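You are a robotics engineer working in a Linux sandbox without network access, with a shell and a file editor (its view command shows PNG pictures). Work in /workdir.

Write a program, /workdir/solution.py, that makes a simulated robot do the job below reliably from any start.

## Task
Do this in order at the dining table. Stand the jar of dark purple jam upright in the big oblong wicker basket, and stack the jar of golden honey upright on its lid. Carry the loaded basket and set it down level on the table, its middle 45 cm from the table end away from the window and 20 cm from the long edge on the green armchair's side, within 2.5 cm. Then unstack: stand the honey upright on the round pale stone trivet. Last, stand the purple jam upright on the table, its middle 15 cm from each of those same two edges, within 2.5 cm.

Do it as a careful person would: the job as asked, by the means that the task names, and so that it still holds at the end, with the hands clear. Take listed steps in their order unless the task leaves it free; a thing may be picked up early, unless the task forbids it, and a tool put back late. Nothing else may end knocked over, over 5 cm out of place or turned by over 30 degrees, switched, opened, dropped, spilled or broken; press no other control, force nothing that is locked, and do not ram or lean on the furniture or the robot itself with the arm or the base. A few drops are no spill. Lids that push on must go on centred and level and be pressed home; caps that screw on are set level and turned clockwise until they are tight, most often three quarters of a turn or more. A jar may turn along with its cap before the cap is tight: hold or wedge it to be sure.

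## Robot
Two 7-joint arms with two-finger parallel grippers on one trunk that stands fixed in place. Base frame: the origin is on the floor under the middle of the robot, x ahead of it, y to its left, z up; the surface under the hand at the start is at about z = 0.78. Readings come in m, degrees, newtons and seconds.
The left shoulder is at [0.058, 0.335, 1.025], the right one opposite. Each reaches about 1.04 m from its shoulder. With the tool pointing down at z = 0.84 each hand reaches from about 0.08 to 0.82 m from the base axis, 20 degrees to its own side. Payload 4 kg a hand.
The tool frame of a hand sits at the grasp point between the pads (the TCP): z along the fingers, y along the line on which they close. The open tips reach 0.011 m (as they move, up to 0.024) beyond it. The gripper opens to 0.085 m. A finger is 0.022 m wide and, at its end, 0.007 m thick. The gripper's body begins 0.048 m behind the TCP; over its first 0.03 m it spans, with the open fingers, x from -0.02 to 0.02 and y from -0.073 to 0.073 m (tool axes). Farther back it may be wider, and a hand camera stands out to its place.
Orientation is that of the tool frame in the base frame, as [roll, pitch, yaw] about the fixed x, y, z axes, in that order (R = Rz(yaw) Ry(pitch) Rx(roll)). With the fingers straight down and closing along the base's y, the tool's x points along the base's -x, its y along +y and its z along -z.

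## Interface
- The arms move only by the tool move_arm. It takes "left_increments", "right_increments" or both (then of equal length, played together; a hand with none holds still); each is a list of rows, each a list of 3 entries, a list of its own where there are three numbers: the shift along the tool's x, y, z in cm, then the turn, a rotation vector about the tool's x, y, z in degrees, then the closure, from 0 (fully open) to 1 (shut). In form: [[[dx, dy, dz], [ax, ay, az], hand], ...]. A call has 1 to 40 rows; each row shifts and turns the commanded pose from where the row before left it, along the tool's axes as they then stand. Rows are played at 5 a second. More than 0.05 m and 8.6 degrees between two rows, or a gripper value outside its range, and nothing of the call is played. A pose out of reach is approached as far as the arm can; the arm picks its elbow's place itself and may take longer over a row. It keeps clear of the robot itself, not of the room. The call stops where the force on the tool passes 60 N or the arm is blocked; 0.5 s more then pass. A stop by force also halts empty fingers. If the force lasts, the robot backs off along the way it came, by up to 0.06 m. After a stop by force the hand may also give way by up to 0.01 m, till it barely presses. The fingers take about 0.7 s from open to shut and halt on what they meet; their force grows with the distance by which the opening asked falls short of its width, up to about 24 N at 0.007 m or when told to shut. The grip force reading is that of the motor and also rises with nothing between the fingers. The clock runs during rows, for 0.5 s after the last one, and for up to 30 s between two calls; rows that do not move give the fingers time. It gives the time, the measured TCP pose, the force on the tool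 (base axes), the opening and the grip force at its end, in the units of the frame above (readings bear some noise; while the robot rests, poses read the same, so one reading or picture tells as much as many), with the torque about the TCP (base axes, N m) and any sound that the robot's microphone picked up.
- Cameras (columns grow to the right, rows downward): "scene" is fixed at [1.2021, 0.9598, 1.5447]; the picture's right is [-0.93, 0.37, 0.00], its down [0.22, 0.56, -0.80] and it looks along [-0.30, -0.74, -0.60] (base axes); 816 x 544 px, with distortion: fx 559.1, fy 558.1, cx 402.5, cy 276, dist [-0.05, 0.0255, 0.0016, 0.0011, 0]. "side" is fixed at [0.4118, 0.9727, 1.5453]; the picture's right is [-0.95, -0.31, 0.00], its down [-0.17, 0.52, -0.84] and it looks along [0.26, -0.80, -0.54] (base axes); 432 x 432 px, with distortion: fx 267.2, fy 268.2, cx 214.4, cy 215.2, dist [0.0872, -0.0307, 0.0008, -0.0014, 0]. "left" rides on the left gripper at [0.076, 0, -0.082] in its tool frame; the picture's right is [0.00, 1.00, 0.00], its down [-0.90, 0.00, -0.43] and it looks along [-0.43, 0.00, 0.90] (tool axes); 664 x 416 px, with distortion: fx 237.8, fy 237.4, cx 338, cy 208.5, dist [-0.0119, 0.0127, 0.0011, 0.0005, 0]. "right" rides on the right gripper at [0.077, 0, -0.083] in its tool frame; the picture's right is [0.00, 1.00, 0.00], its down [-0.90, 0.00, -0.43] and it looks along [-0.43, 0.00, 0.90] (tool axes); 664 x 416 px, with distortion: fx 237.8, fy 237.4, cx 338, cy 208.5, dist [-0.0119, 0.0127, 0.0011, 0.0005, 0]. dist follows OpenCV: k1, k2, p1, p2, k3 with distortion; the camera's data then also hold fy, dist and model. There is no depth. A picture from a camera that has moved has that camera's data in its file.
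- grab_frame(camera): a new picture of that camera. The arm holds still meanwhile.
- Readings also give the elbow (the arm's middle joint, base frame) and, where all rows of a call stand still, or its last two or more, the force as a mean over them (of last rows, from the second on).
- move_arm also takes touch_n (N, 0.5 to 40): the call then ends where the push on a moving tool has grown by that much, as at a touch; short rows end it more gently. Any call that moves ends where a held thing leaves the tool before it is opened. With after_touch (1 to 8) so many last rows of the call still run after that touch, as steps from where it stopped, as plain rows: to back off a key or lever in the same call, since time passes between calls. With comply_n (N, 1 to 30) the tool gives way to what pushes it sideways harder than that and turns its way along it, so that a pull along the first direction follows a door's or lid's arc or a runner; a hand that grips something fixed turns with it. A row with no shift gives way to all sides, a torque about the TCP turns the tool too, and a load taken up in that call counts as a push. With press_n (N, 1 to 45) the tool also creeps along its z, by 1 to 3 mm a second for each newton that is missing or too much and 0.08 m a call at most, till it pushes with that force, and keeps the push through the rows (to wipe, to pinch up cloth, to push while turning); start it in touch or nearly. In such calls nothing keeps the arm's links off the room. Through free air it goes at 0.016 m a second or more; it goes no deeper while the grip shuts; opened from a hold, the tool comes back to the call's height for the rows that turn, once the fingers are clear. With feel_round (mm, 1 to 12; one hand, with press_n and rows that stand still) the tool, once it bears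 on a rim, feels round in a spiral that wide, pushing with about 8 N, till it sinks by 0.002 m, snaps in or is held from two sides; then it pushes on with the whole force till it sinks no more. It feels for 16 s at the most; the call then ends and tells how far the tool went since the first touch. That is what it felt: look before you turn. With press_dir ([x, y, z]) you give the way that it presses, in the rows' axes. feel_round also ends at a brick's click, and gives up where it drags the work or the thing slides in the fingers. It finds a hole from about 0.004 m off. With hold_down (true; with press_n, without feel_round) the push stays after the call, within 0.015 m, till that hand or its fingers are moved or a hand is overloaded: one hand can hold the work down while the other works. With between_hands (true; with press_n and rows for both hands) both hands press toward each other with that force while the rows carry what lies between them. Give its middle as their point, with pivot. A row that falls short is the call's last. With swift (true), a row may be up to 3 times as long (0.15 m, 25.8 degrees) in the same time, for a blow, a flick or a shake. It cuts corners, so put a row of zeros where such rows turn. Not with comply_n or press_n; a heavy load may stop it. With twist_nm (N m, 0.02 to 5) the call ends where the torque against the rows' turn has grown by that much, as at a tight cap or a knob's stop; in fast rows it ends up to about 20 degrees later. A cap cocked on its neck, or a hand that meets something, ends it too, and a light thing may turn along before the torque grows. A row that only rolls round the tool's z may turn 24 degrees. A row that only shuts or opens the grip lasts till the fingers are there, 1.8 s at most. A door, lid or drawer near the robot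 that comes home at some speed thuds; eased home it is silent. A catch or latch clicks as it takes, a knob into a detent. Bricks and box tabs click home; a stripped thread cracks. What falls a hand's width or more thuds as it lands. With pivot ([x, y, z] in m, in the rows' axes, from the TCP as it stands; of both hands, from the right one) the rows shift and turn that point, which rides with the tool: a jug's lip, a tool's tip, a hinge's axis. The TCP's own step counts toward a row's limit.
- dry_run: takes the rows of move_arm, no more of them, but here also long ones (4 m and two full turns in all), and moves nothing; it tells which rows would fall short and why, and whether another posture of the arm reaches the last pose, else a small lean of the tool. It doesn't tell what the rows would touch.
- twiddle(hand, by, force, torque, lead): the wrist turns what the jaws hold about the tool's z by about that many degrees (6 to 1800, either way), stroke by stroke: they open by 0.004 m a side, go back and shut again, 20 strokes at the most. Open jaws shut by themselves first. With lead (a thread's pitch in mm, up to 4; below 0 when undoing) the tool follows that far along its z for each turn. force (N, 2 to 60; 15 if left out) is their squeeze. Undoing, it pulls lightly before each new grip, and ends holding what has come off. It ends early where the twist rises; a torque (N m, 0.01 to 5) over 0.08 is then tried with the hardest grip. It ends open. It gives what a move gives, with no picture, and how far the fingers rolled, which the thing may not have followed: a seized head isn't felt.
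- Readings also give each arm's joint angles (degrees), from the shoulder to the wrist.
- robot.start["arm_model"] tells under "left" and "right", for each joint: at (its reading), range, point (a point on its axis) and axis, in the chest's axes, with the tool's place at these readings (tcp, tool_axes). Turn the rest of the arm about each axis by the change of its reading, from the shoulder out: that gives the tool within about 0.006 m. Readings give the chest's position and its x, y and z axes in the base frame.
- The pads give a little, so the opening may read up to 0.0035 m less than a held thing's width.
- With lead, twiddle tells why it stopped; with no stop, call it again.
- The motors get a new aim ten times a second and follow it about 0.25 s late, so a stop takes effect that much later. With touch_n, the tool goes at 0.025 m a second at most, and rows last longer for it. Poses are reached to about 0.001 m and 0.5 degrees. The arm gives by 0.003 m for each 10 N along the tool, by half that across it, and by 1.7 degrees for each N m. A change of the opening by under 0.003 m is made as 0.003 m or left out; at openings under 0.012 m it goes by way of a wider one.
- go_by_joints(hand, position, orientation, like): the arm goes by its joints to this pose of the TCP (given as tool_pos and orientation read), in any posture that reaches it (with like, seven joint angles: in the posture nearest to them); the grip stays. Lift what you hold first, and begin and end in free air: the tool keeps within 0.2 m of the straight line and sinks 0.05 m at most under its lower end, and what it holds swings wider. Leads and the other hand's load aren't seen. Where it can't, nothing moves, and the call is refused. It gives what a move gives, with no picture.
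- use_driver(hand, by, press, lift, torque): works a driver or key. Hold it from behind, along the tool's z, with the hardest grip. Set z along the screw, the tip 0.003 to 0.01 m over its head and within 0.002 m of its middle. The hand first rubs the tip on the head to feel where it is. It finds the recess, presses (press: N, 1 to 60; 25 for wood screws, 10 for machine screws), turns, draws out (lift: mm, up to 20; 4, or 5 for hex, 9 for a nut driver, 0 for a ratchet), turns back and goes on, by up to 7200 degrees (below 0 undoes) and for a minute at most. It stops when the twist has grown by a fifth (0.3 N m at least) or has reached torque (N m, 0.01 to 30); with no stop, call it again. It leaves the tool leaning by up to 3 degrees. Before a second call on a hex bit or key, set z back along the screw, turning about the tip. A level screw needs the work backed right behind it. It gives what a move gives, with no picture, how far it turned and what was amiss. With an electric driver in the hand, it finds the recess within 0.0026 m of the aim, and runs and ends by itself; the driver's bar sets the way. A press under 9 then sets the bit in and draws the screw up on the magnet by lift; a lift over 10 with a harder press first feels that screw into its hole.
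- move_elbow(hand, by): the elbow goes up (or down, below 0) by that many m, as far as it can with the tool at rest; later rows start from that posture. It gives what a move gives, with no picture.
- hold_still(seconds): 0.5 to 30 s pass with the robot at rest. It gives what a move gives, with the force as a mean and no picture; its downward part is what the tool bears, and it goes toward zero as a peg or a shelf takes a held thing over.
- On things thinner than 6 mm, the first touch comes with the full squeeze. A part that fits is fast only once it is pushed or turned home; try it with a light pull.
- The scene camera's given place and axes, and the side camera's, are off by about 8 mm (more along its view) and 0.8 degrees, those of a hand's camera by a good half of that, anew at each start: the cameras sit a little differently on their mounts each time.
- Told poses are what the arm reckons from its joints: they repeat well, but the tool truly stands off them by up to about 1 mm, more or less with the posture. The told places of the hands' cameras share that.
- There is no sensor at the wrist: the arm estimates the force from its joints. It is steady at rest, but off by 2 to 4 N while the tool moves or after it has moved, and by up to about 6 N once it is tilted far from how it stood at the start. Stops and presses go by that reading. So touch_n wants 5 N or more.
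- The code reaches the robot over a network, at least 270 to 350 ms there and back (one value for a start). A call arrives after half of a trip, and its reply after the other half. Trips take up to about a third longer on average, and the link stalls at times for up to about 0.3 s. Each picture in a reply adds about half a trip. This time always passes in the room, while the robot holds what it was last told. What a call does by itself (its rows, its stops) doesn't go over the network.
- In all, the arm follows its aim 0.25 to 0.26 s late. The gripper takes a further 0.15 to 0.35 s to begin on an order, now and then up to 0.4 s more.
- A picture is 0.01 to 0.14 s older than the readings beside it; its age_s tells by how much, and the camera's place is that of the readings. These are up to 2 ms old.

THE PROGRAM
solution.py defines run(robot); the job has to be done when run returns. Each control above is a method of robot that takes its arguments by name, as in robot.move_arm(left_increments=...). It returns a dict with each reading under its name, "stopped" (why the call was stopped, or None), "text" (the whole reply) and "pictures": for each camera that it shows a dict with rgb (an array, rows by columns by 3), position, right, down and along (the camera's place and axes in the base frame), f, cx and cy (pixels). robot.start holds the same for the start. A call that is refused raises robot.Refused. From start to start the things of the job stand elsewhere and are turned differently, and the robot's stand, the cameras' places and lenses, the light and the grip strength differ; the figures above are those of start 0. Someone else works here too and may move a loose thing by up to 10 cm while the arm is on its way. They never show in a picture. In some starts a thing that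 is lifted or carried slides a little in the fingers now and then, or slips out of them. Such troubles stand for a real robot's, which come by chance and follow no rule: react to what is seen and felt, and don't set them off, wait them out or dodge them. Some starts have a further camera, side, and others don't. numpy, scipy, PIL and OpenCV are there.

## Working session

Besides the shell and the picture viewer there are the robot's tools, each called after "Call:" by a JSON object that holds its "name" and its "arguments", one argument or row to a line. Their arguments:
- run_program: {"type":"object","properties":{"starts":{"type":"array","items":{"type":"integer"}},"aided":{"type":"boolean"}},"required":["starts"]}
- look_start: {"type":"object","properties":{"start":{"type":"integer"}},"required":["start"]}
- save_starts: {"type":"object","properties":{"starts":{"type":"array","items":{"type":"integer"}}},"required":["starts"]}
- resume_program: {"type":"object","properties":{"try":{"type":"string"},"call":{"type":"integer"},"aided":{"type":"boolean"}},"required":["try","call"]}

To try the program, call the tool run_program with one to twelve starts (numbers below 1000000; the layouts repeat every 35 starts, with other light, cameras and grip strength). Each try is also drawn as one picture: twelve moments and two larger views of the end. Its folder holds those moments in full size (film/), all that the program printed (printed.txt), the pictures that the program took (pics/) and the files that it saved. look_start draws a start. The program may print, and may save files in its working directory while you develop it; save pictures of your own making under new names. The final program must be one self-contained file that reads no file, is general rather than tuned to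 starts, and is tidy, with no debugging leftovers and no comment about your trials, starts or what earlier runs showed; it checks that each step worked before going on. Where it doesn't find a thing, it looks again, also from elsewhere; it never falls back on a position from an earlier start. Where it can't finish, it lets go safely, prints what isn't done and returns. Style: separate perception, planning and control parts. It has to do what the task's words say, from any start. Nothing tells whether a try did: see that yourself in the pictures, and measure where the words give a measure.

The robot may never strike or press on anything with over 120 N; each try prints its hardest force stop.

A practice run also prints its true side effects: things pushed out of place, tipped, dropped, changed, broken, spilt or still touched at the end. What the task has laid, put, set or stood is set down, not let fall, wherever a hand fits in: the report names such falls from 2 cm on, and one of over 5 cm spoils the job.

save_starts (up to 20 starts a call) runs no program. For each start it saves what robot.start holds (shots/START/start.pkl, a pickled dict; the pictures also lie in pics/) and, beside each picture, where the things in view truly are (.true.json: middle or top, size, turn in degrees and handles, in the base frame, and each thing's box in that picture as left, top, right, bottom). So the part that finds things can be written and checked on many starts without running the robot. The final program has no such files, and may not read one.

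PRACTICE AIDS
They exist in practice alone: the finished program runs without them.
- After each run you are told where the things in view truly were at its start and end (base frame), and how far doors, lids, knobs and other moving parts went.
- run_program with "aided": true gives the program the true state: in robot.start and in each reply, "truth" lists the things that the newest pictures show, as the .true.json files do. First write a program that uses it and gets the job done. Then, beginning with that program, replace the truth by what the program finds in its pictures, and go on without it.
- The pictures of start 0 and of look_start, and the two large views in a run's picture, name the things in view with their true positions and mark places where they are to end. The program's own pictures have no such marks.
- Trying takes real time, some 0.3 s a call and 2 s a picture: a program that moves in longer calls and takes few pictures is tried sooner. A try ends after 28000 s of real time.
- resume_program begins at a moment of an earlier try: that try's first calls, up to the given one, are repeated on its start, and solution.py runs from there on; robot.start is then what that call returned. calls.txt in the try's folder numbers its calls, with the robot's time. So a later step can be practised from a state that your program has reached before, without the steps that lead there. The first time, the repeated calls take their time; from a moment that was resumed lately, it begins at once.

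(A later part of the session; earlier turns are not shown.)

```bash
cd /workdir; cat src/x_spy.py; cat dev/ctx.sh; ls runs/015_start117 runs/017_start122
```

```text
import json, time, traceback
np.set_printoptions(precision=4, suppress=True, linewidth=220)
LOG=open('trace.txt','w',buffering=1)
def log(*a): print(*a,file=LOG)
NAMES={'jar of plum jam':'jam','jar of honey':'honey','wicker basket':'basket','round trivet':'trivet'}
class Spy:
    def __init__(s, robot):
        s.r=robot; s.start=robot.start; s.last=robot.start; s.Refused=robot.Refused; s.T={}; s.corner=None; s.n=0; s.note(robot.start); s.tag=''
    def note(s,r):
        for t in r.get('truth',[]):
            if t['name']=='dining table': s.corner=[t['top'][0]-0.67,t['top'][1]+0.18]
            if 'centre' in t and t['name'] in NAMES:
                v=[*t['centre'],t['yaw'],t['tilt']]
                if s.T.get(t['name'])!=v: log('      T',NAMES[t['name']],v)
                s.T[t['name']]=v
    def __getattr__(s,name):
        f=getattr(s.r,name)
        def g(**kw):
            try: r=f(**kw)
            except s.Refused as e:
                s.n+=1; log(f'  #{s.n} REFUSED',name,e); print('REFUSED',name,str(e)[:200]); raise
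            s.n+=1
            if 'time_s' in r and name!='dry_run':
                s.last=r
                for h in HANDS:
                    if h+'_increments' in kw or kw.get('hand')==h:
                        log(f"  #{s.n} {r['time_s']} {name[:4]} {h[0]} n{len(kw.get(h+'_increments',[]))} t{kw.get('touch_n','')}",r[h+'_tool_pos'],r[h+'_orientation'],'F',r[h+'_contact_force'],'M',r[h+'_moment'],'g',r[h+'_finger_gap'],'J',[round(a) for a in r[h+'_joint angles']],(r['stopped'] or '')[:90],[l for l in r['text'].split('\n') if 'sound' in l or 'heard' in l or 'out of reach' in l] or '')
            if name=='dry_run' and 'every row is in reach' not in r['text']: log('DRY',r['text']); print('DRY',r['text'][:300])
            s.note(r)
            if name=='grab_frame':
                h=kw['camera']; tag=[f.name for f in traceback.extract_stack()[::-1] if f.name in('survey','approach','aim_jar','move_jar','carry_basket')][:1]
                log(f'  #{s.n} look',h,tag)
                open('log.jsonl','a').write(json.dumps({'n':s.n,'hand':h,'tag':tag[0] if tag else '','corner':s.corner,'truth':s.T,'reading':{k:v for k,v in s.last.items() if k.endswith(('_pos','tion','gap'))}})+'\n')
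            return r
        return g
def errors(w,only=None):
    out=[]
    for name,k in NAMES.items():
        if only and k!=only: continue
        p=w.middle_of_fallen(k) if k in w.fallen else w.jars[k]+[0,0,0.047] if k in w.jars else w.basket.xy if k=='basket' else w.trivet
        t=SPY.T.get(name)
        out.append(f'{k} {p}'+(f' err {((p-t[:len(p)])*1000).round(1)}' if t else '')+(f' yaw {w.basket.yaw:.1f}'+(f' err {wrapped(w.basket.yaw-t[3],180):.1f}' if t else '') if k=='basket' else '')+(f' FALLEN yaw {w.fallen[k].yaw:.0f} err {wrapped(w.fallen[k].yaw-t[3]-90,180):.0f}' if k in w.fallen and t else ''))
    return ' | '.join(out)
_find_all,_refind,_held=find_all,refind,jar_sag
def find_all(views,earlier):
    try: w=_find_all(views,earlier)
    except Setback as e: log('SURVEY FAILED',len(views),e); print('SURVEY FAILED',len(views),e); raise
    log('SURVEY',len(views),w.table.xy,w.table.yaw,errors(w)); return w
def refind(views,world,thing):
    w=_refind(views,world,thing)
    if thing!='table': log('REFIND',errors(w,thing))
    return w
def jar_sag(view,foot,otherwise):
    f=_held(view,foot,-1); t=min((np.array(SPY.T[k][:3]) for k in('jar of plum jam','jar of honey') if k in SPY.T),key=lambda t:length(t-foot))
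    log('HELD sag %.1f true %.1f'%(1000*f,1000*(foot[2]+0.047-t[2]))); return otherwise if f<0 else f
_lift=basket_lift
def basket_lift(view,basket,weave):
    l=_lift(view,basket,weave); log('LIFT',round(l,3),'score %.2f'%cv2.matchTemplate(np.pad(floor_weave(view,basket,l),15),weave,cv2.TM_CCORR_NORMED).max(),'true',round(SPY.T['wicker basket'][2]-0.845,3),'tilt',SPY.T['wicker basket'][4]); return l
_approach=Job.approach
def approach(self,thing,plan):
    log('PLAN',plan); r=_approach(self,thing,plan)
    if not r: print('re-approach',thing)
    return r
Job.approach=approach
_recover=Job.recover
def recover(self): log('SETBACK',traceback.format_exc(limit=-3)); _recover(self)
Job.recover=recover
_run=run
def run(robot):
    global SPY
    t=time.time(); SPY=Spy(robot)
    try: _run(SPY)
    finally: print('real time',round(time.time()-t),'cpu',round(time.process_time()),'robot time',SPY.last['time_s'])
# ctx.sh run before after [nth]: the trace around a setback
grep -v "^ *File\|~~~\|^    self\.\|^    raise\|^    return\|^    arms\|^    \^\|look \(left\|right\)" runs/$1/trace.txt | sed 's/ M \[[^]]*\]//; s/np.float64//g' | cut -c1-${W:-215} | awk -v b=$2 -v e=$3 -v n=${4:-1} '{a[NR]=$0} /SETBACK/{c++; if(c==n)f=NR} END{for(i=f-b;i<=f+e;i++)print a[i]}'
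runs/015_start117:
calls.txt
film
film.png
log.jsonl
pics
printed.txt
solution.py
trace.txt

runs/017_start122:
calls.txt
film
film.png
log.jsonl
pics
printed.txt
solution.py
trace.txt
```

```bash
cd /workdir; cat runs/015_start117/printed.txt | cut -c1-200 | head -50; cat dev/l2.py dev/l4.py; cat dev/data.py
```

```text
test drop at step 0 0.39
Setback: test drop
  lying {'jam': [0.35, 0.113, 0.814, -154.0, 91]}
re-approach jam
  righted/moved jam
test drop at step 0 0.61
Setback: test drop
  lying {'jam': [0.358, -0.192, 0.822, -5.0, 91]}
  righted/moved jam
  lying {'jam': [0.367, 0.135, 0.813, -26.0, 91]}
  righted/moved jam
  lying {'jam': [0.368, 0.14, 0.814, -29.0, 91]}
Setback: the jam is not where it was
  lying {'jam': [0.368, 0.14, 0.814, -29.0, 91]}
  righted/moved jam
  lying {'jam': [0.372, 0.137, 0.814, -26.0, 91]}
  righted/moved jam
  lying {'jam': [0.373, 0.127, 0.814, -28.0, 91]}
Setback: the jam is not where it was
  lying {'jam': [0.373, 0.127, 0.814, -28.0, 91]}
re-approach jam
  righted/moved jam
  lying {'jam': [0.373, 0.136, 0.814, -28.0, 91]}
Setback: the jam is not where it was
  lying {'jam': [0.373, 0.136, 0.814, -28.0, 91]}
  righted/moved jam
  lying {'jam': [0.371, 0.141, 0.814, -25.0, 91]}
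Setback: a hand met something on its way to the jam
  lying {'jam': [0.371, 0.141, 0.814, -25.0, 91]}
Setback: the fingers did not close on the jam
  lying {'jam': [0.374, 0.14, 0.814, -29.0, 91]}
re-approach jam
re-approach jam
Setback: a hand met something on its way to the jam
  lying {'jam': [0.374, 0.14, 0.814, -29.0, 91]}
re-approach jam
re-approach jam
  righted/moved jam
Not done: the jam to its place on the basket; the honey to its place on the jam; the basket to its place on the table; the honey to its place on the trivet; the jam to its place on the table
real time 2741 cpu 316 robot time 1605.6
"""cases of lying jars: views and true places"""
from data import *
CASES=['../runs/013_start115','../runs/011_start52']+sorted(glob.glob('../runs/014_*'))
def case(S,d):
    r=load_run(d); C=cams2(S,d,r); J=JAM if r[-1]['truth'][JAM][4]>60 else HON
    last=max(i for i,e in enumerate(r) if e['tag']!='survey')
    es=r[last+1:last+11]; t=es[-1]['truth']; other=HON if J==JAM else JAM
    w=S.World(S.Placement(np.array(es[-1]['corner']),0.0),S.Placement(np.array(t[BAS][:2]),t[BAS][3]),np.array(t[TRI][:2]),{('jam' if other==JAM else 'honey'):np.array(t[other][:3])-[0,0,.047]})
    return [view(S,e,C) for e in es],w,('jam' if J==JAM else 'honey'),np.array(t[J])
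if __name__=='__main__':
    S=build(); globals().update({k:v for k,v in S.__dict__.items() if k[0]!='_'})
    rows=[];H={}
    for d in CASES:
        V,w,name,t=case(S,d); V=[v.past(w) for v in V]
        ax=np.arange(-0.07,0.0701,0.001); an=np.radians(np.arange(-80,81,2.))
        def unroll(yaw):
            a=at_height(heading(yaw),0); s=at_height(heading(yaw+90),0)
            n=np.sin(an)[:,None,None]*s+np.cos(an)[:,None,None]*UP
            p=t[:3]+ax[None,:,None]*a+0.032*n; acc=0;W=0;g=0
            for v in V:
                to=v.position-p; f=np.clip(np.sum(to*n,-1)/length(to)-0.4,0,1)
                ch=[v.read(v.smooth[...,k],p) for k in range(3)]; wt=ch[0][1]*f
                acc=acc+np.stack([c[0] for c in ch],-1)*wt[...,None]; W=W+wt; g=g+v.read(v.colours['gold'],p)[0]*wt
            return acc/(W[...,None]+1e-6),g/(W+1e-6)
        best=max((t[3]+90,t[3]-90),key=lambda y:unroll(y)[1][:,105:117].mean()); im,g=unroll(best); H[d]=best
        print(d[-8:],name,wrapped(best),g[20:60].mean(0)[95:125:2].round(1))
        rows.append(np.hstack([im,np.repeat(g[...,None],3,-1)*255]))
    pickle.dump(H,open('../tmp/lyaw.pkl','wb'))
    im=np.hstack([np.vstack(rows[:7]),np.vstack(rows[7:])])
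    cv2.imwrite('../tmp/l2.png',cv2.resize(np.clip(im*1.2,0,255)[...,::-1].astype(np.uint8),None,fx=2,fy=2))
from l2 import *
import time
S=build(); globals().update({k:v for k,v in S.__dict__.items() if k[0]!='_'})
H=pickle.load(open('../tmp/lyaw.pkl','rb'))
for d in CASES[int(sys.argv[1])::2]:
  for n in(6,10):
    V,w,name,t=case(S,d); V=[v.past(w) for v in V[:n]]; area=(w.table.xy+[0.03,-0.8],w.table.xy+[0.85,0.0]); t0=time.time()
    sh=LYING_JAR; z=TABLE_Z+0.008+0.034; out=[]
    for c in sh.candidates(V,area,z,3):
        f=sh.fit(V,*c,True); f2=sh.fit(V,w.ground(f.top)+0.034*UP,f.yaw)
        e=turned((f2.top-t[:3])[:2],-H[d])*1000
        out.append('%.2f lid %.2f seen %.1f '%(f.contrast,f.firmness,f.seen)+(f'err {e.round(1)} {wrapped(f2.yaw-H[d]):.0f} '+str(np.round(list(sh.contents(V,f2.top,f2.yaw).values()),2)) if length(e)<120 else 'FAR %.2f'%w.to_jars(f.top)))
    print(d[-3:],'%-5s'%name,n,' | '.join(out),round(time.time()-t0),flush=True)
import glob,json,os,re,sys,numpy as np,cv2,types
sys.path.insert(0,'/workdir/dev')
from util import load_pic
np.set_printoptions(precision=4,suppress=True,linewidth=200)
def build(parts=('a_head','b_see')):
    m=types.ModuleType('sol'); sys.modules['sol']=m
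    exec(compile(''.join(open(f'/workdir/src/{p}.py').read() for p in parts),'sol','exec'),m.__dict__)
    return m
RUNS=sorted(glob.glob('/workdir/runs/00[56]_*'))
def load_run(d):
    """list of dicts: pic, hand, tag, truth, corner, gap, file"""
    log=[json.loads(l) for l in open(d+'/log.jsonl')]
    files=[f for f in sorted(glob.glob(d+'/pics/*.png')) if not os.path.basename(f).startswith('000')]
    out=[]
    for h in('left','right'):
        out.append(dict(file=f'{d}/pics/000_{h}.png',hand=h,tag='start',truth=log[5]['truth'],corner=log[0]['corner'],gap=0.085,reading=None))
    for f,l in zip(files,log):
        assert l['hand'] in os.path.basename(f),(f,l['hand'])
        out.append(dict(file=f,hand=l['hand'],tag=l['tag'],truth=l['truth'],corner=l['corner'],gap=l['reading'][l['hand']+'_finger_gap'],reading=l['reading']))
    return out
import pickle
JAM,HON,BAS,TRI='jar of plum jam','jar of honey','wicker basket','round trivet'
def cams(S,d,r,n=8):
    f='/workdir/tmp/cam_'+os.path.basename(d)+'.pkl'
    C={h:S.Camera() for h in S.HANDS}
    if os.path.exists(f):
        for h,(m,w) in pickle.load(open(f,'rb')).items(): C[h].mount,C[h].white=m,w
    else:
        V=[view(S,e,C) for e in r[:n]]; S.calibrate_mounts(V,list(C.values()))
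        for c in C.values(): S.calibrate_white(V,c)
        pickle.dump({h:(c.mount,c.white) for h,c in C.items()},open(f,'wb'))
    return C
def view(S,e,C): return S.View(load_pic(e['file']),C[e['hand']],e['gap'])
def cams2(S,d,r):
    C={h:S.Camera() for h in S.HANDS}; f='/workdir/tmp/cam2_'+os.path.basename(d.rstrip('/'))+'.pkl'
    if os.path.exists(f):
        for h,(m,w) in pickle.load(open(f,'rb')).items(): C[h].mount,C[h].white=m,w
    else:
        S.calibrate([view(S,e,C) for e in r[2:10]],list(C.values())); pickle.dump({h:(c.mount,c.white) for h,c in C.items()},open(f,'wb'))
    return C
```

```bash
cd /workdir; grep -n "PLAN Right\|FALLEN\|T jam" runs/015_start117/trace.txt | sed 's/np.float64//g; s/| honey.*//' | cut -c1-260 | head -70
```

```text
1:      T jam [0.448, 0.108, 0.827, 145.0, 0]
37:      T jam [0.448, 0.108, 0.986, 145.0, 0]
42:      T jam [0.35, 0.113, 0.814, -154.0, 91]
70:SURVEY 6 [0.1759 0.3575] 0.5 jam [0.348  0.1132 0.814 ] err [-2.   0.2  0. ] FALLEN yaw 115 err -1 
71:PLAN RightingPlan(cost=(1.2039997847098105), jar='jam', hand='left', hold=Hold(xy=array([0.014, 0.   ]), azimuth=(-1.4210854715202004e-14), lean=(-30.0), roll=(15.0), z=(0.8140000000000001)), place=array([ 0.5244,  0.2073,  0.8435, 50.2988, 60.    ,  0.    
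76:REFIND jam [0.3611 0.1259 0.814 ] err [11.1 12.9  0. ] FALLEN yaw 122 err 6
77:PLAN RightingPlan(cost=(0.906606201521772), jar='jam', hand='right', hold=Hold(xy=array([0.014, 0.   ]), azimuth=(-1.4210854715202004e-14), lean=(-30.0), roll=(-15.0), z=(0.8140000000000001)), place=array([  0.4493,   0.2061,   0.8435, 119.6632,  60.    ,  
82:REFIND jam [0.3553 0.1197 0.814 ] err [5.3 6.7 0. ] FALLEN yaw 117 err 1
85:REFIND jam [0.3553 0.1197 0.814 ] err [5.3 6.7 0. ] FALLEN yaw 117 err 1
88:REFIND jam [0.3553 0.1197 0.814 ] err [5.3 6.7 0. ] FALLEN yaw 117 err 1
91:REFIND jam [0.3553 0.1197 0.814 ] err [5.3 6.7 0. ] FALLEN yaw 117 err 1
93:      T jam [0.357, 0.115, 0.813, -152.0, 91]
95:      T jam [0.349, 0.122, 0.829, -153.0, 91]
97:      T jam [0.349, 0.123, 1.004, -153.0, 91]
99:      T jam [0.447, 0.209, 0.989, 150.0, 4]
101:      T jam [0.446, 0.211, 0.842, 150.0, 4]
103:      T jam [0.446, 0.212, 0.829, 150.0, 3]
105:      T jam [0.446, 0.21, 0.827, 148.0, 0]
139:      T jam [0.447, 0.211, 0.987, 148.0, 0]
144:      T jam [0.332, -0.038, 0.951, 115.0, 26]
146:      T jam [0.37, -0.194, 0.822, -3.0, 91]
161:      T jam [0.391, -0.194, 0.822, -3.0, 91]
164:      T jam [0.414, -0.194, 0.822, -2.0, 91]
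166:      T jam [0.358, -0.192, 0.822, -5.0, 91]
178:SURVEY 6 [0.1759 0.3575] 0.5 jam [ 0.3585 -0.1936  0.822 ] err [ 0.5 -1.6  0. ] FALLEN yaw 268 err 3 
179:PLAN RightingPlan(cost=(4.123319776490886), jar='jam', hand='left', hold=Hold(xy=array([0., 0.]), azimuth=(-360.0), lean=(25.0), roll=(0.0), z=(0.8220000000000001)), place=array([   0.3686,    0.1412,    0.8185, -112.0481,   25.    ,    0.    ]))
184:REFIND jam [ 0.3585 -0.1936  0.822 ] err [ 0.5 -1.6  0. ] FALLEN yaw 268 err 3
187:REFIND jam [ 0.3585 -0.1936  0.822 ] err [ 0.5 -1.6  0. ] FALLEN yaw 268 err 3
190:REFIND jam [ 0.3585 -0.1936  0.822 ] err [ 0.5 -1.6  0. ] FALLEN yaw 268 err 3
193:REFIND jam [ 0.3554 -0.1903  0.822 ] err [-2.6  1.7  0. ] FALLEN yaw 272 err 7
196:      T jam [0.357, -0.192, 0.821, -6.0, 91]
198:      T jam [0.356, -0.184, 0.838, -6.0, 92]
200:      T jam [0.356, -0.184, 1.005, -6.0, 92]
202:      T jam [0.368, 0.139, 1.004, -26.0, 91]
204:      T jam [0.366, 0.135, 0.832, -26.0, 91]
206:      T jam [0.367, 0.135, 0.813, -26.0, 91]
222:SURVEY 6 [0.1759 0.3575] 0.5 jam [0.364  0.1342 0.814 ] err [-3.  -0.8  1. ] FALLEN yaw 249 err 5 
223:PLAN RightingPlan(cost=(4.000060445092933), jar='jam', hand='left', hold=Hold(xy=array([0., 0.]), azimuth=(-360.0), lean=(0.0), roll=(0.0), z=(0.8140000000000001)), place=array([   0.3678,    0.1392,    0.819 , -112.0481,    0.    ,    0.    ]))
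228:REFIND jam [0.364  0.1342 0.814 ] err [-3.  -0.8  1. ] FALLEN yaw 249 err 5
231:REFIND jam [0.3708 0.1322 0.814 ] err [ 3.8 -2.8  1. ] FALLEN yaw 246 err 2
234:REFIND jam [0.3708 0.1322 0.814 ] err [ 3.8 -2.8  1. ] FALLEN yaw 246 err 2
237:REFIND jam [0.3708 0.1322 0.814 ] err [ 3.8 -2.8  1. ] FALLEN yaw 246 err 2
239:      T jam [0.371, 0.133, 0.813, -28.0, 91]
241:      T jam [0.371, 0.133, 0.833, -28.0, 91]
243:      T jam [0.371, 0.133, 1.003, -28.0, 91]
245:      T jam [0.368, 0.14, 1.003, -28.0, 91]
247:      T jam [0.368, 0.139, 0.831, -28.0, 91]
249:      T jam [0.368, 0.14, 0.813, -29.0, 91]
251:      T jam [0.368, 0.14, 0.814, -29.0, 91]
266:SURVEY 6 [0.1759 0.3575] 0.5 jam [0.3668 0.1388 0.814 ] err [-1.2 -1.2  0. ] FALLEN yaw 246 err 5 
267:PLAN RightingPlan(cost=(4.000016445146889), jar='jam', hand='right', hold=Hold(xy=array([0., 0.]), azimuth=(-179.99999999999997), lean=(10.0), roll=(0.0), z=(0.8140000000000001)), place=array([ 0.3675,  0.1384,  0.8189, 67.0841, 10.    ,  0.    ]))
272:REFIND jam [0.3668 0.1388 0.814 ] err [-1.2 -1.2  0. ] FALLEN yaw 246 err 5
275:REFIND jam [0.3668 0.1388 0.814 ] err [-1.2 -1.2  0. ] FALLEN yaw 246 err 5
278:REFIND jam [0.3668 0.1388 0.814 ] err [-1.2 -1.2  0. ] FALLEN yaw 246 err 5
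306:SURVEY 6 [0.1759 0.3575] 0.5 jam [0.3665 0.1384 0.814 ] err [-1.5 -1.6  0. ] FALLEN yaw 247 err 6 
307:PLAN RightingPlan(cost=(4.000005162560267), jar='jam', hand='left', hold=Hold(xy=array([0., 0.]), azimuth=(-360.0), lean=(20.0), roll=(0.0), z=(0.8140000000000001)), place=array([   0.3684,    0.1408,    0.8187, -112.0481,   20.    ,    0.    ]))
312:REFIND jam [0.3665 0.1384 0.814 ] err [-1.5 -1.6  0. ] FALLEN yaw 247 err 6
315:REFIND jam [0.3669 0.1414 0.814 ] err [-1.1  1.4  0. ] FALLEN yaw 240 err -1
318:REFIND jam [0.3698 0.1404 0.814 ] err [1.8 0.4 0. ] FALLEN yaw 251 err 10
321:REFIND jam [0.3698 0.1404 0.814 ] err [1.8 0.4 0. ] FALLEN yaw 251 err 10
324:      T jam [0.37, 0.139, 0.813, -28.0, 91]
326:      T jam [0.373, 0.146, 0.832, -28.0, 91]
328:      T jam [0.373, 0.145, 1.005, -28.0, 91]
330:      T jam [0.367, 0.138, 1.003, -28.0, 92]
332:      T jam [0.368, 0.139, 0.832, -28.0, 91]
334:      T jam [0.368, 0.139, 0.813, -28.0, 91]
336:      T jam [0.372, 0.137, 0.814, -26.0, 91]
351:SURVEY 6 [0.1759 0.3575] 0.5 jam [0.3694 0.1354 0.814 ] err [-2.6 -1.6  0. ] FALLEN yaw 248 err 4 
352:PLAN RightingPlan(cost=(4.000014087509727), jar='jam', hand='right', hold=Hold(xy=array([0., 0.]), azimuth=(-180.00000000000003), lean=(0.0), roll=(0.0), z=(0.8140000000000001)), place=array([ 0.3678,  0.1392,  0.819 , 67.0841,  0.    ,  0.    ]))
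357:REFIND jam [0.3694 0.1354 0.814 ] err [-2.6 -1.6  0. ] FALLEN yaw 248 err 4
```

```bash
cd /workdir; for s in 116 127 122 124; do echo == $s; cut -c1-150 runs/015_start$s/printed.txt | uniq | head -32; grep "^SURVEY" runs/015_start$s/trace.txt | sed 's/np.float64//g; s/| basket.*//; s/^SURVEY \([0-9]*\) \[[^]]*\] [-0-9.]*/\1/' | cut -c1-200 | head -9; done
```

```text
== 116
test drop at step 3 0.43
Setback: test drop
  lying {'honey': [0.543, 0.094, 0.822, 136.0, 91]}
  righted/moved honey
  lying {'honey': [0.37, -0.073, 0.814, 132.0, 91]}
Setback: the honey is not where it was
  lying {'honey': [0.37, -0.073, 0.814, 132.0, 91]}
re-approach honey
  righted/moved honey
test drop at step 3 0.11
Setback: test drop
  lying {'honey': [0.324, -0.191, 0.814, 129.0, 91]}
re-approach honey
Setback: the left hand fell short of its pose
  lying {'honey': [0.324, -0.191, 0.814, 129.0, 91]}
REFUSED go_by_joints it found no way there; nothing moved
DRY left hand would fall short: row 1, 2 (row 1: the arm would meet the other arm; short by 0.131 m and 0.0 degrees; another posture of the arm reache
re-approach honey
DRY left hand would fall short: row 1 (row 1: the arm would meet the other arm; short by 0.057 m and 0.0 degrees; another posture of the arm reaches t
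re-approach honey
Setback: the hand could not get to the honey
  lying {'honey': [0.324, -0.191, 0.814, 129.0, 91]}
Setback: the honey is not where it was
  lying {'honey': [0.324, -0.191, 0.814, 129.0, 91]}
  righted/moved honey
test drop at step 3 0.09
Setback: test drop
  lying {'honey': [0.439, -0.224, 0.814, 156.0, 91]}
re-approach honey
Setback: a hand met something on its way to the honey
  lying {'honey': [0.435, -0.234, 0.813, 157.0, 91]}
re-approach jam
8 jam [0.5037 0.2233 0.827 ] err [ 0.7 -1.7  0. ] | honey [0.4806 0.0757 0.827 ] err [-0.4 -1.3  0. ] 
6 jam [0.6343 0.1544 0.835 ] err [ 1.3 -2.6  0. ] | honey [0.6343 0.1544 0.929 ] err [ 1.3 -2.6  0. ] 
6 jam [0.6344 0.1518 0.835 ] err [ 1.4 -3.2  0. ] | honey [0.5447 0.0881 0.822 ] err [ 1.7 -5.9  0. ] FALLEN yaw 225 err -1 
6 jam [0.6341 0.1519 0.835 ] err [ 2.1 -3.1  0. ] | honey [ 0.3672 -0.0708  0.814 ] err [-2.8  2.2  0. ] FALLEN yaw 219 err -3 
6 jam [0.634  0.1518 0.835 ] err [ 2.  -3.2  0. ] | honey [ 0.3703 -0.0752  0.814 ] err [ 0.3 -2.2  0. ] FALLEN yaw 219 err -3 
6 jam [0.6343 0.1519 0.835 ] err [ 2.3 -3.1  0. ] | honey [ 0.3722 -0.1444  0.827 ] err [ 0.2 -0.4  0. ] 
6 jam [0.6342 0.1517 0.835 ] err [ 2.2 -3.3  0. ] | honey [ 0.3217 -0.1895  0.814 ] err [-2.3  1.5  0. ] FALLEN yaw 220 err 1 
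6 jam [0.6343 0.1516 0.835 ] err [ 2.3 -3.4  0. ] | honey [ 0.3221 -0.1902  0.814 ] err [-1.9  0.8  0. ] FALLEN yaw 222 err 3 
6 jam [0.6341 0.1519 0.835 ] err [ 2.1 -3.1  0. ] | honey [ 0.322  -0.1902  0.814 ] err [-2.   0.8  0. ] FALLEN yaw 221 err 2 
== 127
test drop at step 0 0.3
Setback: test drop
  lying {'jam': [0.579, 0.2, 0.814, -37.0, 91]}
re-approach jam
Setback: the hand could not get to the jam
  lying {'jam': [0.579, 0.2, 0.814, -37.0, 91]}
re-approach jam
Setback: the jam is not where it was
  lying {'jam': [0.579, 0.2, 0.814, -37.0, 91]}
re-approach jam
Setback: the hand could not get to the jam
  lying {'jam': [0.579, 0.2, 0.814, -37.0, 91]}
re-approach jam
Setback: the hand could not get to the jam
  lying {'jam': [0.579, 0.2, 0.814, -37.0, 91]}
re-approach jam
Setback: the hand could not get to the jam
  lying {'jam': [0.579, 0.2, 0.814, -37.0, 91]}
re-approach jam
Setback: the hand could not get to the jam
  lying {'jam': [0.579, 0.2, 0.814, -37.0, 91]}
re-approach jam
Setback: the hand could not get to the jam
  lying {'jam': [0.579, 0.2, 0.814, -37.0, 91]}
re-approach jam
Setback: the hand could not get to the jam
  lying {'jam': [0.579, 0.2, 0.814, -37.0, 91]}
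  righted/moved jam
test drop at step 0 0.15
Setback: test drop
  lying {'jam': [0.494, 0.265, 0.814, -109.0, 91]}
DRY right hand would fall short: row 4, 5 (row 4: joint 4 at its end (1 is at the shoulder); short by 0.015 m and 26.0 degrees; another posture of the
8 jam [0.6073 0.2095 0.827 ] err [-1.7  0.5  0. ] | honey [0.4092 0.1256 0.827 ] err [-0.8 -0.4  0. ] 
6 jam [0.5788 0.1986 0.814 ] err [-0.2 -1.4  0. ] FALLEN yaw 46 err -7 | honey [0.4083 0.1257 0.827 ] err [-1.7 -0.3  0. ] 
6 jam [0.579  0.1986 0.814 ] err [ 0.  -1.4  0. ] FALLEN yaw 49 err -4 | honey [0.4083 0.1256 0.827 ] err [-1.7 -0.4  0. ] 
6 jam [0.5791 0.199  0.814 ] err [ 0.1 -1.   0. ] FALLEN yaw 47 err -6 | honey [0.4086 0.1259 0.827 ] err [-1.4 -0.1  0. ] 
6 jam [0.5779 0.2008 0.814 ] err [-1.1  0.8  0. ] FALLEN yaw 55 err 2 | honey [0.4083 0.1259 0.827 ] err [-1.7 -0.1  0. ] 
6 jam [0.5795 0.1984 0.814 ] err [ 0.5 -1.6  0. ] FALLEN yaw 47 err -6 | honey [0.4086 0.1259 0.827 ] err [-1.4 -0.1  0. ] 
6 jam [0.5796 0.1985 0.814 ] err [ 0.6 -1.5  0. ] FALLEN yaw 47 err -6 | honey [0.4086 0.1258 0.827 ] err [-1.4 -0.2  0. ] 
6 jam [0.5761 0.2022 0.814 ] err [-2.9  2.2  0. ] FALLEN yaw 54 err 1 | honey [0.4086 0.1258 0.827 ] err [-1.4 -0.2  0. ] 
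6 jam [0.5795 0.1982 0.814 ] err [ 0.5 -1.8  0. ] FALLEN yaw 47 err -6 | honey [0.4084 0.1256 0.827 ] err [-1.6 -0.4  0. ] 
== 122
test drop at step 4 0.45
Setback: test drop
  lying {'jam': [0.404, 0.145, 0.814, 93.0, 91]}
REFUSED go_by_joints it found no way there; nothing moved
re-approach jam
REFUSED go_by_joints it found no way there; nothing moved
re-approach jam
REFUSED go_by_joints it found no way there; nothing moved
  righted/moved jam
test drop at step 4 0.53
Setback: test drop
  lying {'jam': [0.371, 0.005, 0.814, 31.0, 91]}
Setback: the jam is not where it was
  lying {'jam': [0.371, 0.005, 0.814, 31.0, 91]}
  righted/moved jam
test drop at step 4 0.36
Setback: test drop
  lying {'jam': [0.259, 0.0, 0.814, 95.0, 91]}
Setback: stopped in row 2 (left hand): the held thing left the tool; the commanded pose is now the measured one
  lying {'jam': [0.274, -0.003, 0.814, 112.0, 91]}
re-approach jam
Setback: the hand could not get to the jam
  lying {'jam': [0.274, -0.003, 0.814, 112.0, 91]}
re-approach jam
Setback: the hand could not get to the jam
  lying {'jam': [0.274, -0.003, 0.814, 112.0, 91]}
re-approach jam
Setback: the hand could not get to the jam
  lying {'jam': [0.274, -0.003, 0.814, 112.0, 91]}
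re-approach jam
Setback: the hand could not get to the jam
  lying {'jam': [0.274, -0.003, 0.814, 112.0, 91]}
8 jam [0.6793 0.3139 0.827 ] err [0.3 1.9 0. ] | honey [0.7713 0.1682 0.827 ] err [1.3 1.2 0. ] 
6 jam [0.6295 0.1638 0.835 ] err [0.5 1.8 0. ] | honey [0.6295 0.1638 0.929 ] err [-0.5  0.8  0. ] 
6 jam [0.4042 0.1406 0.814 ] err [ 0.2 -4.4  0. ] FALLEN yaw 181 err -2 | honey [ 0.884  -0.0525  0.846 ] err [1.  1.5 0. ] 
6 jam [ 0.3685 -0.0711  0.827 ] err [-0.5  0.9  0. ] | honey [ 0.8842 -0.0526  0.846 ] err [1.2 1.4 0. ] 
6 jam [0.3659 0.0009 0.814 ] err [-5.1 -4.1  0. ] FALLEN yaw 304 err 3 | honey [ 0.8841 -0.0524  0.846 ] err [1.1 1.6 0. ] 
6 jam [0.3722 0.0054 0.814 ] err [1.2 0.4 0. ] FALLEN yaw 303 err 2 | honey [ 0.8842 -0.0526  0.846 ] err [1.2 1.4 0. ] 
6 jam [ 0.3762 -0.0736  0.827 ] err [-0.8  0.4  0. ] | honey [ 0.8842 -0.0526  0.846 ] err [1.2 1.4 0. ] 
6 jam [ 0.1795 -0.0105  0.814 ] err [-79.5 -10.5   0. ] FALLEN yaw 7 err 2 | honey [ 0.8843 -0.0524  0.846 ] err [1.3 1.6 0. ] 
6 jam [ 0.1985 -0.0313  0.814 ] err [-75.5 -28.3   0. ] FALLEN yaw 22 err 0 | honey [ 0.884  -0.0526  0.846 ] err [1.  1.4 0. ] 
== 124
test drop at step 3 0.27
Setback: test drop
SURVEY FAILED 6 a jar is not in sight
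SURVEY FAILED 8 a jar is not in sight
SURVEY FAILED 10 a jar is not in sight
  lying {'honey': [0.695, 0.147, 0.904, -15.0, 37]}
Setback: a jar is not in sight
SURVEY FAILED 6 a jar is not in sight
SURVEY FAILED 8 a jar is not in sight
SURVEY FAILED 10 a jar is not in sight
  lying {'honey': [0.695, 0.147, 0.904, -15.0, 37]}
Setback: a jar is not in sight
SURVEY FAILED 6 a jar is not in sight
SURVEY FAILED 8 a jar is not in sight
SURVEY FAILED 10 a jar is not in sight
  lying {'honey': [0.695, 0.147, 0.904, -15.0, 37]}
Setback: a jar is not in sight
SURVEY FAILED 6 a jar is not in sight
SURVEY FAILED 8 a jar is not in sight
SURVEY FAILED 10 a jar is not in sight
  lying {'honey': [0.695, 0.147, 0.904, -15.0, 37]}
Setback: a jar is not in sight
SURVEY FAILED 6 a jar is not in sight
SURVEY FAILED 8 a jar is not in sight
SURVEY FAILED 10 a jar is not in sight
  lying {'honey': [0.695, 0.147, 0.904, -15.0, 37]}
Setback: a jar is not in sight
SURVEY FAILED 6 a jar is not in sight
SURVEY FAILED 8 a jar is not in sight
SURVEY FAILED 10 a jar is not in sight
  lying {'honey': [0.695, 0.147, 0.904, -15.0, 37]}
Setback: a jar is not in sight
8 jam [0.3965 0.1903 0.827 ] err [-0.5 -1.7  0. ] | honey [0.6438 0.1548 0.827 ] err [-1.2 -1.2  0. ] 
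6 jam [0.6223 0.1561 0.835 ] err [-1.7 -2.9  0. ] | honey [0.6223 0.1561 0.929 ] err [-1.7 -0.9  0. ] 
SURVEY FAILED 6 a jar is not in sight
SURVEY FAILED 8 a jar is not in sight
SURVEY FAILED 10 a jar is not in sight
SURVEY FAILED 6 a jar is not in sight
SURVEY FAILED 8 a jar is not in sight
SURVEY FAILED 10 a jar is not in sight
SURVEY FAILED 6 a jar is not in sight
```

```bash
cd /workdir; for s in 116 127; do echo == $s; grep "^SURVEY" runs/015_start$s/trace.txt | sed 's/np.float64//g; s/| basket.*//; s/^SURVEY \([0-9]*\) \[[^]]*\] [-0-9.]*/\1/' | cut -c1-200 | tail -n +10; done; grep -n "REFUSED" -B3 runs/015_start122/trace.txt | sed 's/np.float64//g' | cut -c1-330 | head -20; W=260 sh dev/ctx.sh 015_start116 14 2 4
```

```text
== 116
6 jam [0.6344 0.1515 0.835 ] err [ 2.4 -3.5  0. ] | honey [ 0.3219 -0.1902  0.814 ] err [-2.1  0.8  0. ] FALLEN yaw 219 err 0 
6 jam [0.6341 0.1518 0.835 ] err [ 2.1 -3.2  0. ] | honey [ 0.4526 -0.1434  0.827 ] err [-0.4  0.6  0. ] 
6 jam [0.6341 0.1517 0.835 ] err [ 2.1 -3.3  0. ] | honey [ 0.4368 -0.2227  0.814 ] err [-2.2  1.3  0. ] FALLEN yaw 242 err -4 
6 jam [ 0.405  -0.3106  0.814 ] err [-227.  -465.6  -21. ] FALLEN yaw 67 err 69 | honey [0.6341 0.1518 0.835 ] err [199.1 385.8  22. ] 
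6 jam [ 0.4052 -0.3201  0.814 ] err [-226.8 -475.1  -21. ] FALLEN yaw 71 err 73 | honey [0.6342 0.1518 0.835 ] err [203.2 393.8  22. ] 
6 jam [ 0.3876 -0.3257  0.814 ] err [-244.4 -480.7  -21. ] FALLEN yaw 63 err 65 | honey [0.6346 0.1516 0.835 ] err [207.6 405.6  22. ] 
6 jam [ 0.4119 -0.3348  0.814 ] err [-220.1 -489.8  -21. ] FALLEN yaw 77 err 79 | honey [0.6342 0.1518 0.835 ] err [207.2 405.8  22. ] 
6 jam [0.6347 0.1515 0.835 ] err [ 2.7 -3.5  0. ] | honey [ 0.4254 -0.2528  0.814 ] err [-1.6  1.2  1. ] FALLEN yaw 241 err -3 
== 127
6 jam [0.5794 0.1985 0.814 ] err [ 0.4 -1.5  0. ] FALLEN yaw 47 err -6 | honey [0.4082 0.1258 0.827 ] err [-1.8 -0.2  0. ] 
6 jam [0.6115 0.2625 0.827 ] err [-1.5  0.5  0. ] | honey [0.4086 0.1257 0.827 ] err [-1.4 -0.3  0. ] 
6 jam [0.4899 0.2615 0.814 ] err [-4.1 -3.5  0. ] FALLEN yaw 164 err 3 | honey [0.4084 0.1257 0.827 ] err [-1.6 -0.3  0. ] 
6 jam [0.6182 0.2817 0.827 ] err [-1.8  0.7  0. ] | honey [0.4088 0.1255 0.827 ] err [-1.2 -0.5  0. ] 
6 jam [0.4081 0.1256 0.827 ] err [  4.1 172.6   5. ] | honey [ 0.4057 -0.1318  0.822 ] err [  -4.3 -257.8   -5. ] FALLEN yaw 94 err -62 
6 jam [0.4089 0.1258 0.827 ] err [  4.9 172.8   5. ] | honey [ 0.401  -0.1307  0.822 ] err [  -9.  -256.7   -5. ] FALLEN yaw 91 err -65 
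6 jam [0.4084 0.1259 0.827 ] err [  4.4 172.9   5. ] | honey [ 0.4016 -0.1304  0.822 ] err [  -8.4 -256.4   -5. ] FALLEN yaw 91 err -65 
288-SURVEY 6 [0.1784 0.3578] 0.25 jam [0.4042 0.1406 0.814 ] err [ 0.2 -4.4  0. ] FALLEN yaw 181 err -2 | honey [ 0.884  -0.0525  0.846 ] err [1.  1.5 0. ] | basket [0.6305 0.1598] err [ 0.5 -0.2] yaw 0.0 err 0.0 | trivet [ 0.8995 -0.0481] err [-0.5  1.9]
289-PLAN RightingPlan(cost=(0.3783472409123477), jar='jam', hand='right', hold=Hold(xy=array([0.014, 0.   ]), azimuth=(-180.00000000000003), lean=(60.0), roll=(0.0), z=(0.8140000000000001)), place=array([  0.3722,  -0.073 ,   0.8453, -39.4477, -30.    ,   0.    ]))
290-  #164 394.4 go_b l n0 t [0.4003, 0.5802, 1.1801] [-179.9, -35.0, -60.0] F [2.9, -2.8, 0.9] M [0.35, 0.25, -0.14] g 0.0848 J [-71, 24, -23, 63, -25, 105, 105]  
291:  #165 REFUSED go_by_joints it found no way there; nothing moved
--
298-REFIND jam [0.3994 0.1576 0.814 ] err [-4.6 12.6  0. ] FALLEN yaw 191 err 8
299-  #172 409.3 move r n8 t [0.3121, 0.1391, 1.0807] [-180.0, -59.9, 0.6] F [0.9, 1.8, 3.9] M [-0.01, 0.58, -0.22] g 0.0852 J [70, 32, -34, 92, 75, 90, -123]  
300-PLAN RightingPlan(cost=(0.3945382639186518), jar='jam', hand='right', hold=Hold(xy=array([0.014, 0.   ]), azimuth=(-180.00000000000003), lean=(60.0), roll=(0.0), z=(0.8140000000000001)), place=array([  0.3722,  -0.073 ,   0.8453, -39.4477, -30.    ,   0.    ]))
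301:  #173 REFUSED go_by_joints it found no way there; nothing moved
--
304-  #177 look right ['approach']
305-REFIND jam [0.4033 0.1408 0.814 ] err [-0.7 -4.2  0. ] FALLEN yaw 179 err -4
306-PLAN RightingPlan(cost=(0.37712958286861387), jar='jam', hand='right', hold=Hold(xy=array([0.014, 0.   ]), azimuth=(-180.00000000000003), lean=(60.0), roll=(0.0), z=(0.8140000000000001)), place=array([  0.3722,  -0.073 ,   0.8453, -39.4477, -30.    ,   0.    ]))
307:  #178 REFUSED go_by_joints it found no way there; nothing moved
  #293 807.5 move l n2 t [0.2258, -0.2011, 1.0803] [-179.7, -60.0, -44.9] F [3.5, 1.9, 0.8] g 0.0853 J [138, 19, 57, 117, 77, 23, -111]  
REFIND honey [ 0.3178 -0.1907  0.814 ] err [-6.2  0.3  0. ] FALLEN yaw 220 err 1
PLAN RightingPlan(cost=(0.6180681543055195), jar='honey', hand='left', hold=Hold(xy=array([0.014, 0.   ]), azimuth=(-360.0), lean=(-30.0), roll=(15.0), z=(0.8140000000000001)), place=array([  0.3721,  -0.1397,   0.8435, -91.9824,  60.    ,   0.    ]))
  #296 819.6 go_b l n0 t [0.2599, -0.2131, 1.0797] [-163.0, 28.8, -131.6] F [0.2, 0.0, 2.3] g 0.0853 J [90, 41, 10, 50, 26, 94, 54]  
  #297 820.9 move l n2 t [0.2598, -0.2131, 1.0801] [-162.9, 28.8, -131.6] F [0.4, 0.0, 2.3] g 0.0853 J [90, 41, 10, 50, 26, 94, 54]  
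REFIND honey [ 0.3178 -0.1907  0.814 ] err [-6.2  0.3  0. ] FALLEN yaw 220 err 1
  #300 824.9 move l n7 t [0.2593, -0.2136, 0.889] [-162.9, 28.8, -131.5] F [1.0, -0.9, 3.0] g 0.0853 J [92, 49, 11, 71, 26, 69, 40]  
REFIND honey [ 0.3243 -0.206   0.814 ] err [  0.3 -15.    0. ] FALLEN yaw 208 err -11
  #302 828.8 move l n7 t [0.259, -0.2128, 1.0813] [-162.9, 28.7, -131.6] F [1.0, -0.3, 1.4] g 0.0853 J [91, 41, 11, 50, 26, 94, 55]  
PLAN RightingPlan(cost=(0.4317016316683455), jar='honey', hand='left', hold=Hold(xy=array([0.014, 0.   ]), azimuth=(-360.0), lean=(-35.0), roll=(10.0), z=(0.8140000000000001)), place=array([   0.3732,   -0.1401,    0.8439, -106.9824,   55.    ,    0.    ]))
  #303 831.3 go_b l n0 t [0.2601, -0.2248, 1.0802] [-167.9, 34.3, -145.4] F [0.3, -1.1, 3.5] g 0.0853 J [92, 42, 11, 49, 28, 94, 66]  
  #304 832.6 move l n2 t [0.2601, -0.2249, 1.0801] [-167.9, 34.3, -145.3] F [0.9, -1.4, 3.1] g 0.0853 J [92, 42, 11, 49, 28, 94, 66]  
REFIND honey [ 0.3197 -0.1928  0.814 ] err [-4.3 -1.8  0. ] FALLEN yaw 220 err 1
  #307 836.5 move l n7 t [0.2613, -0.2253, 0.8994] [-167.7, 34.5, -133.7] F [-1.1, -0.6, 3.0] g 0.0853 J [91, 55, 11, 58, 25, 82, 47]  ['left hand out of reach, approached as far as the arm can: row 7 (row 7: the arm would meet the other arm; short by 0.011 m 
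SETBACK Traceback (most recent call last):
<run_path>.Setback: the left hand fell short of its pose
```

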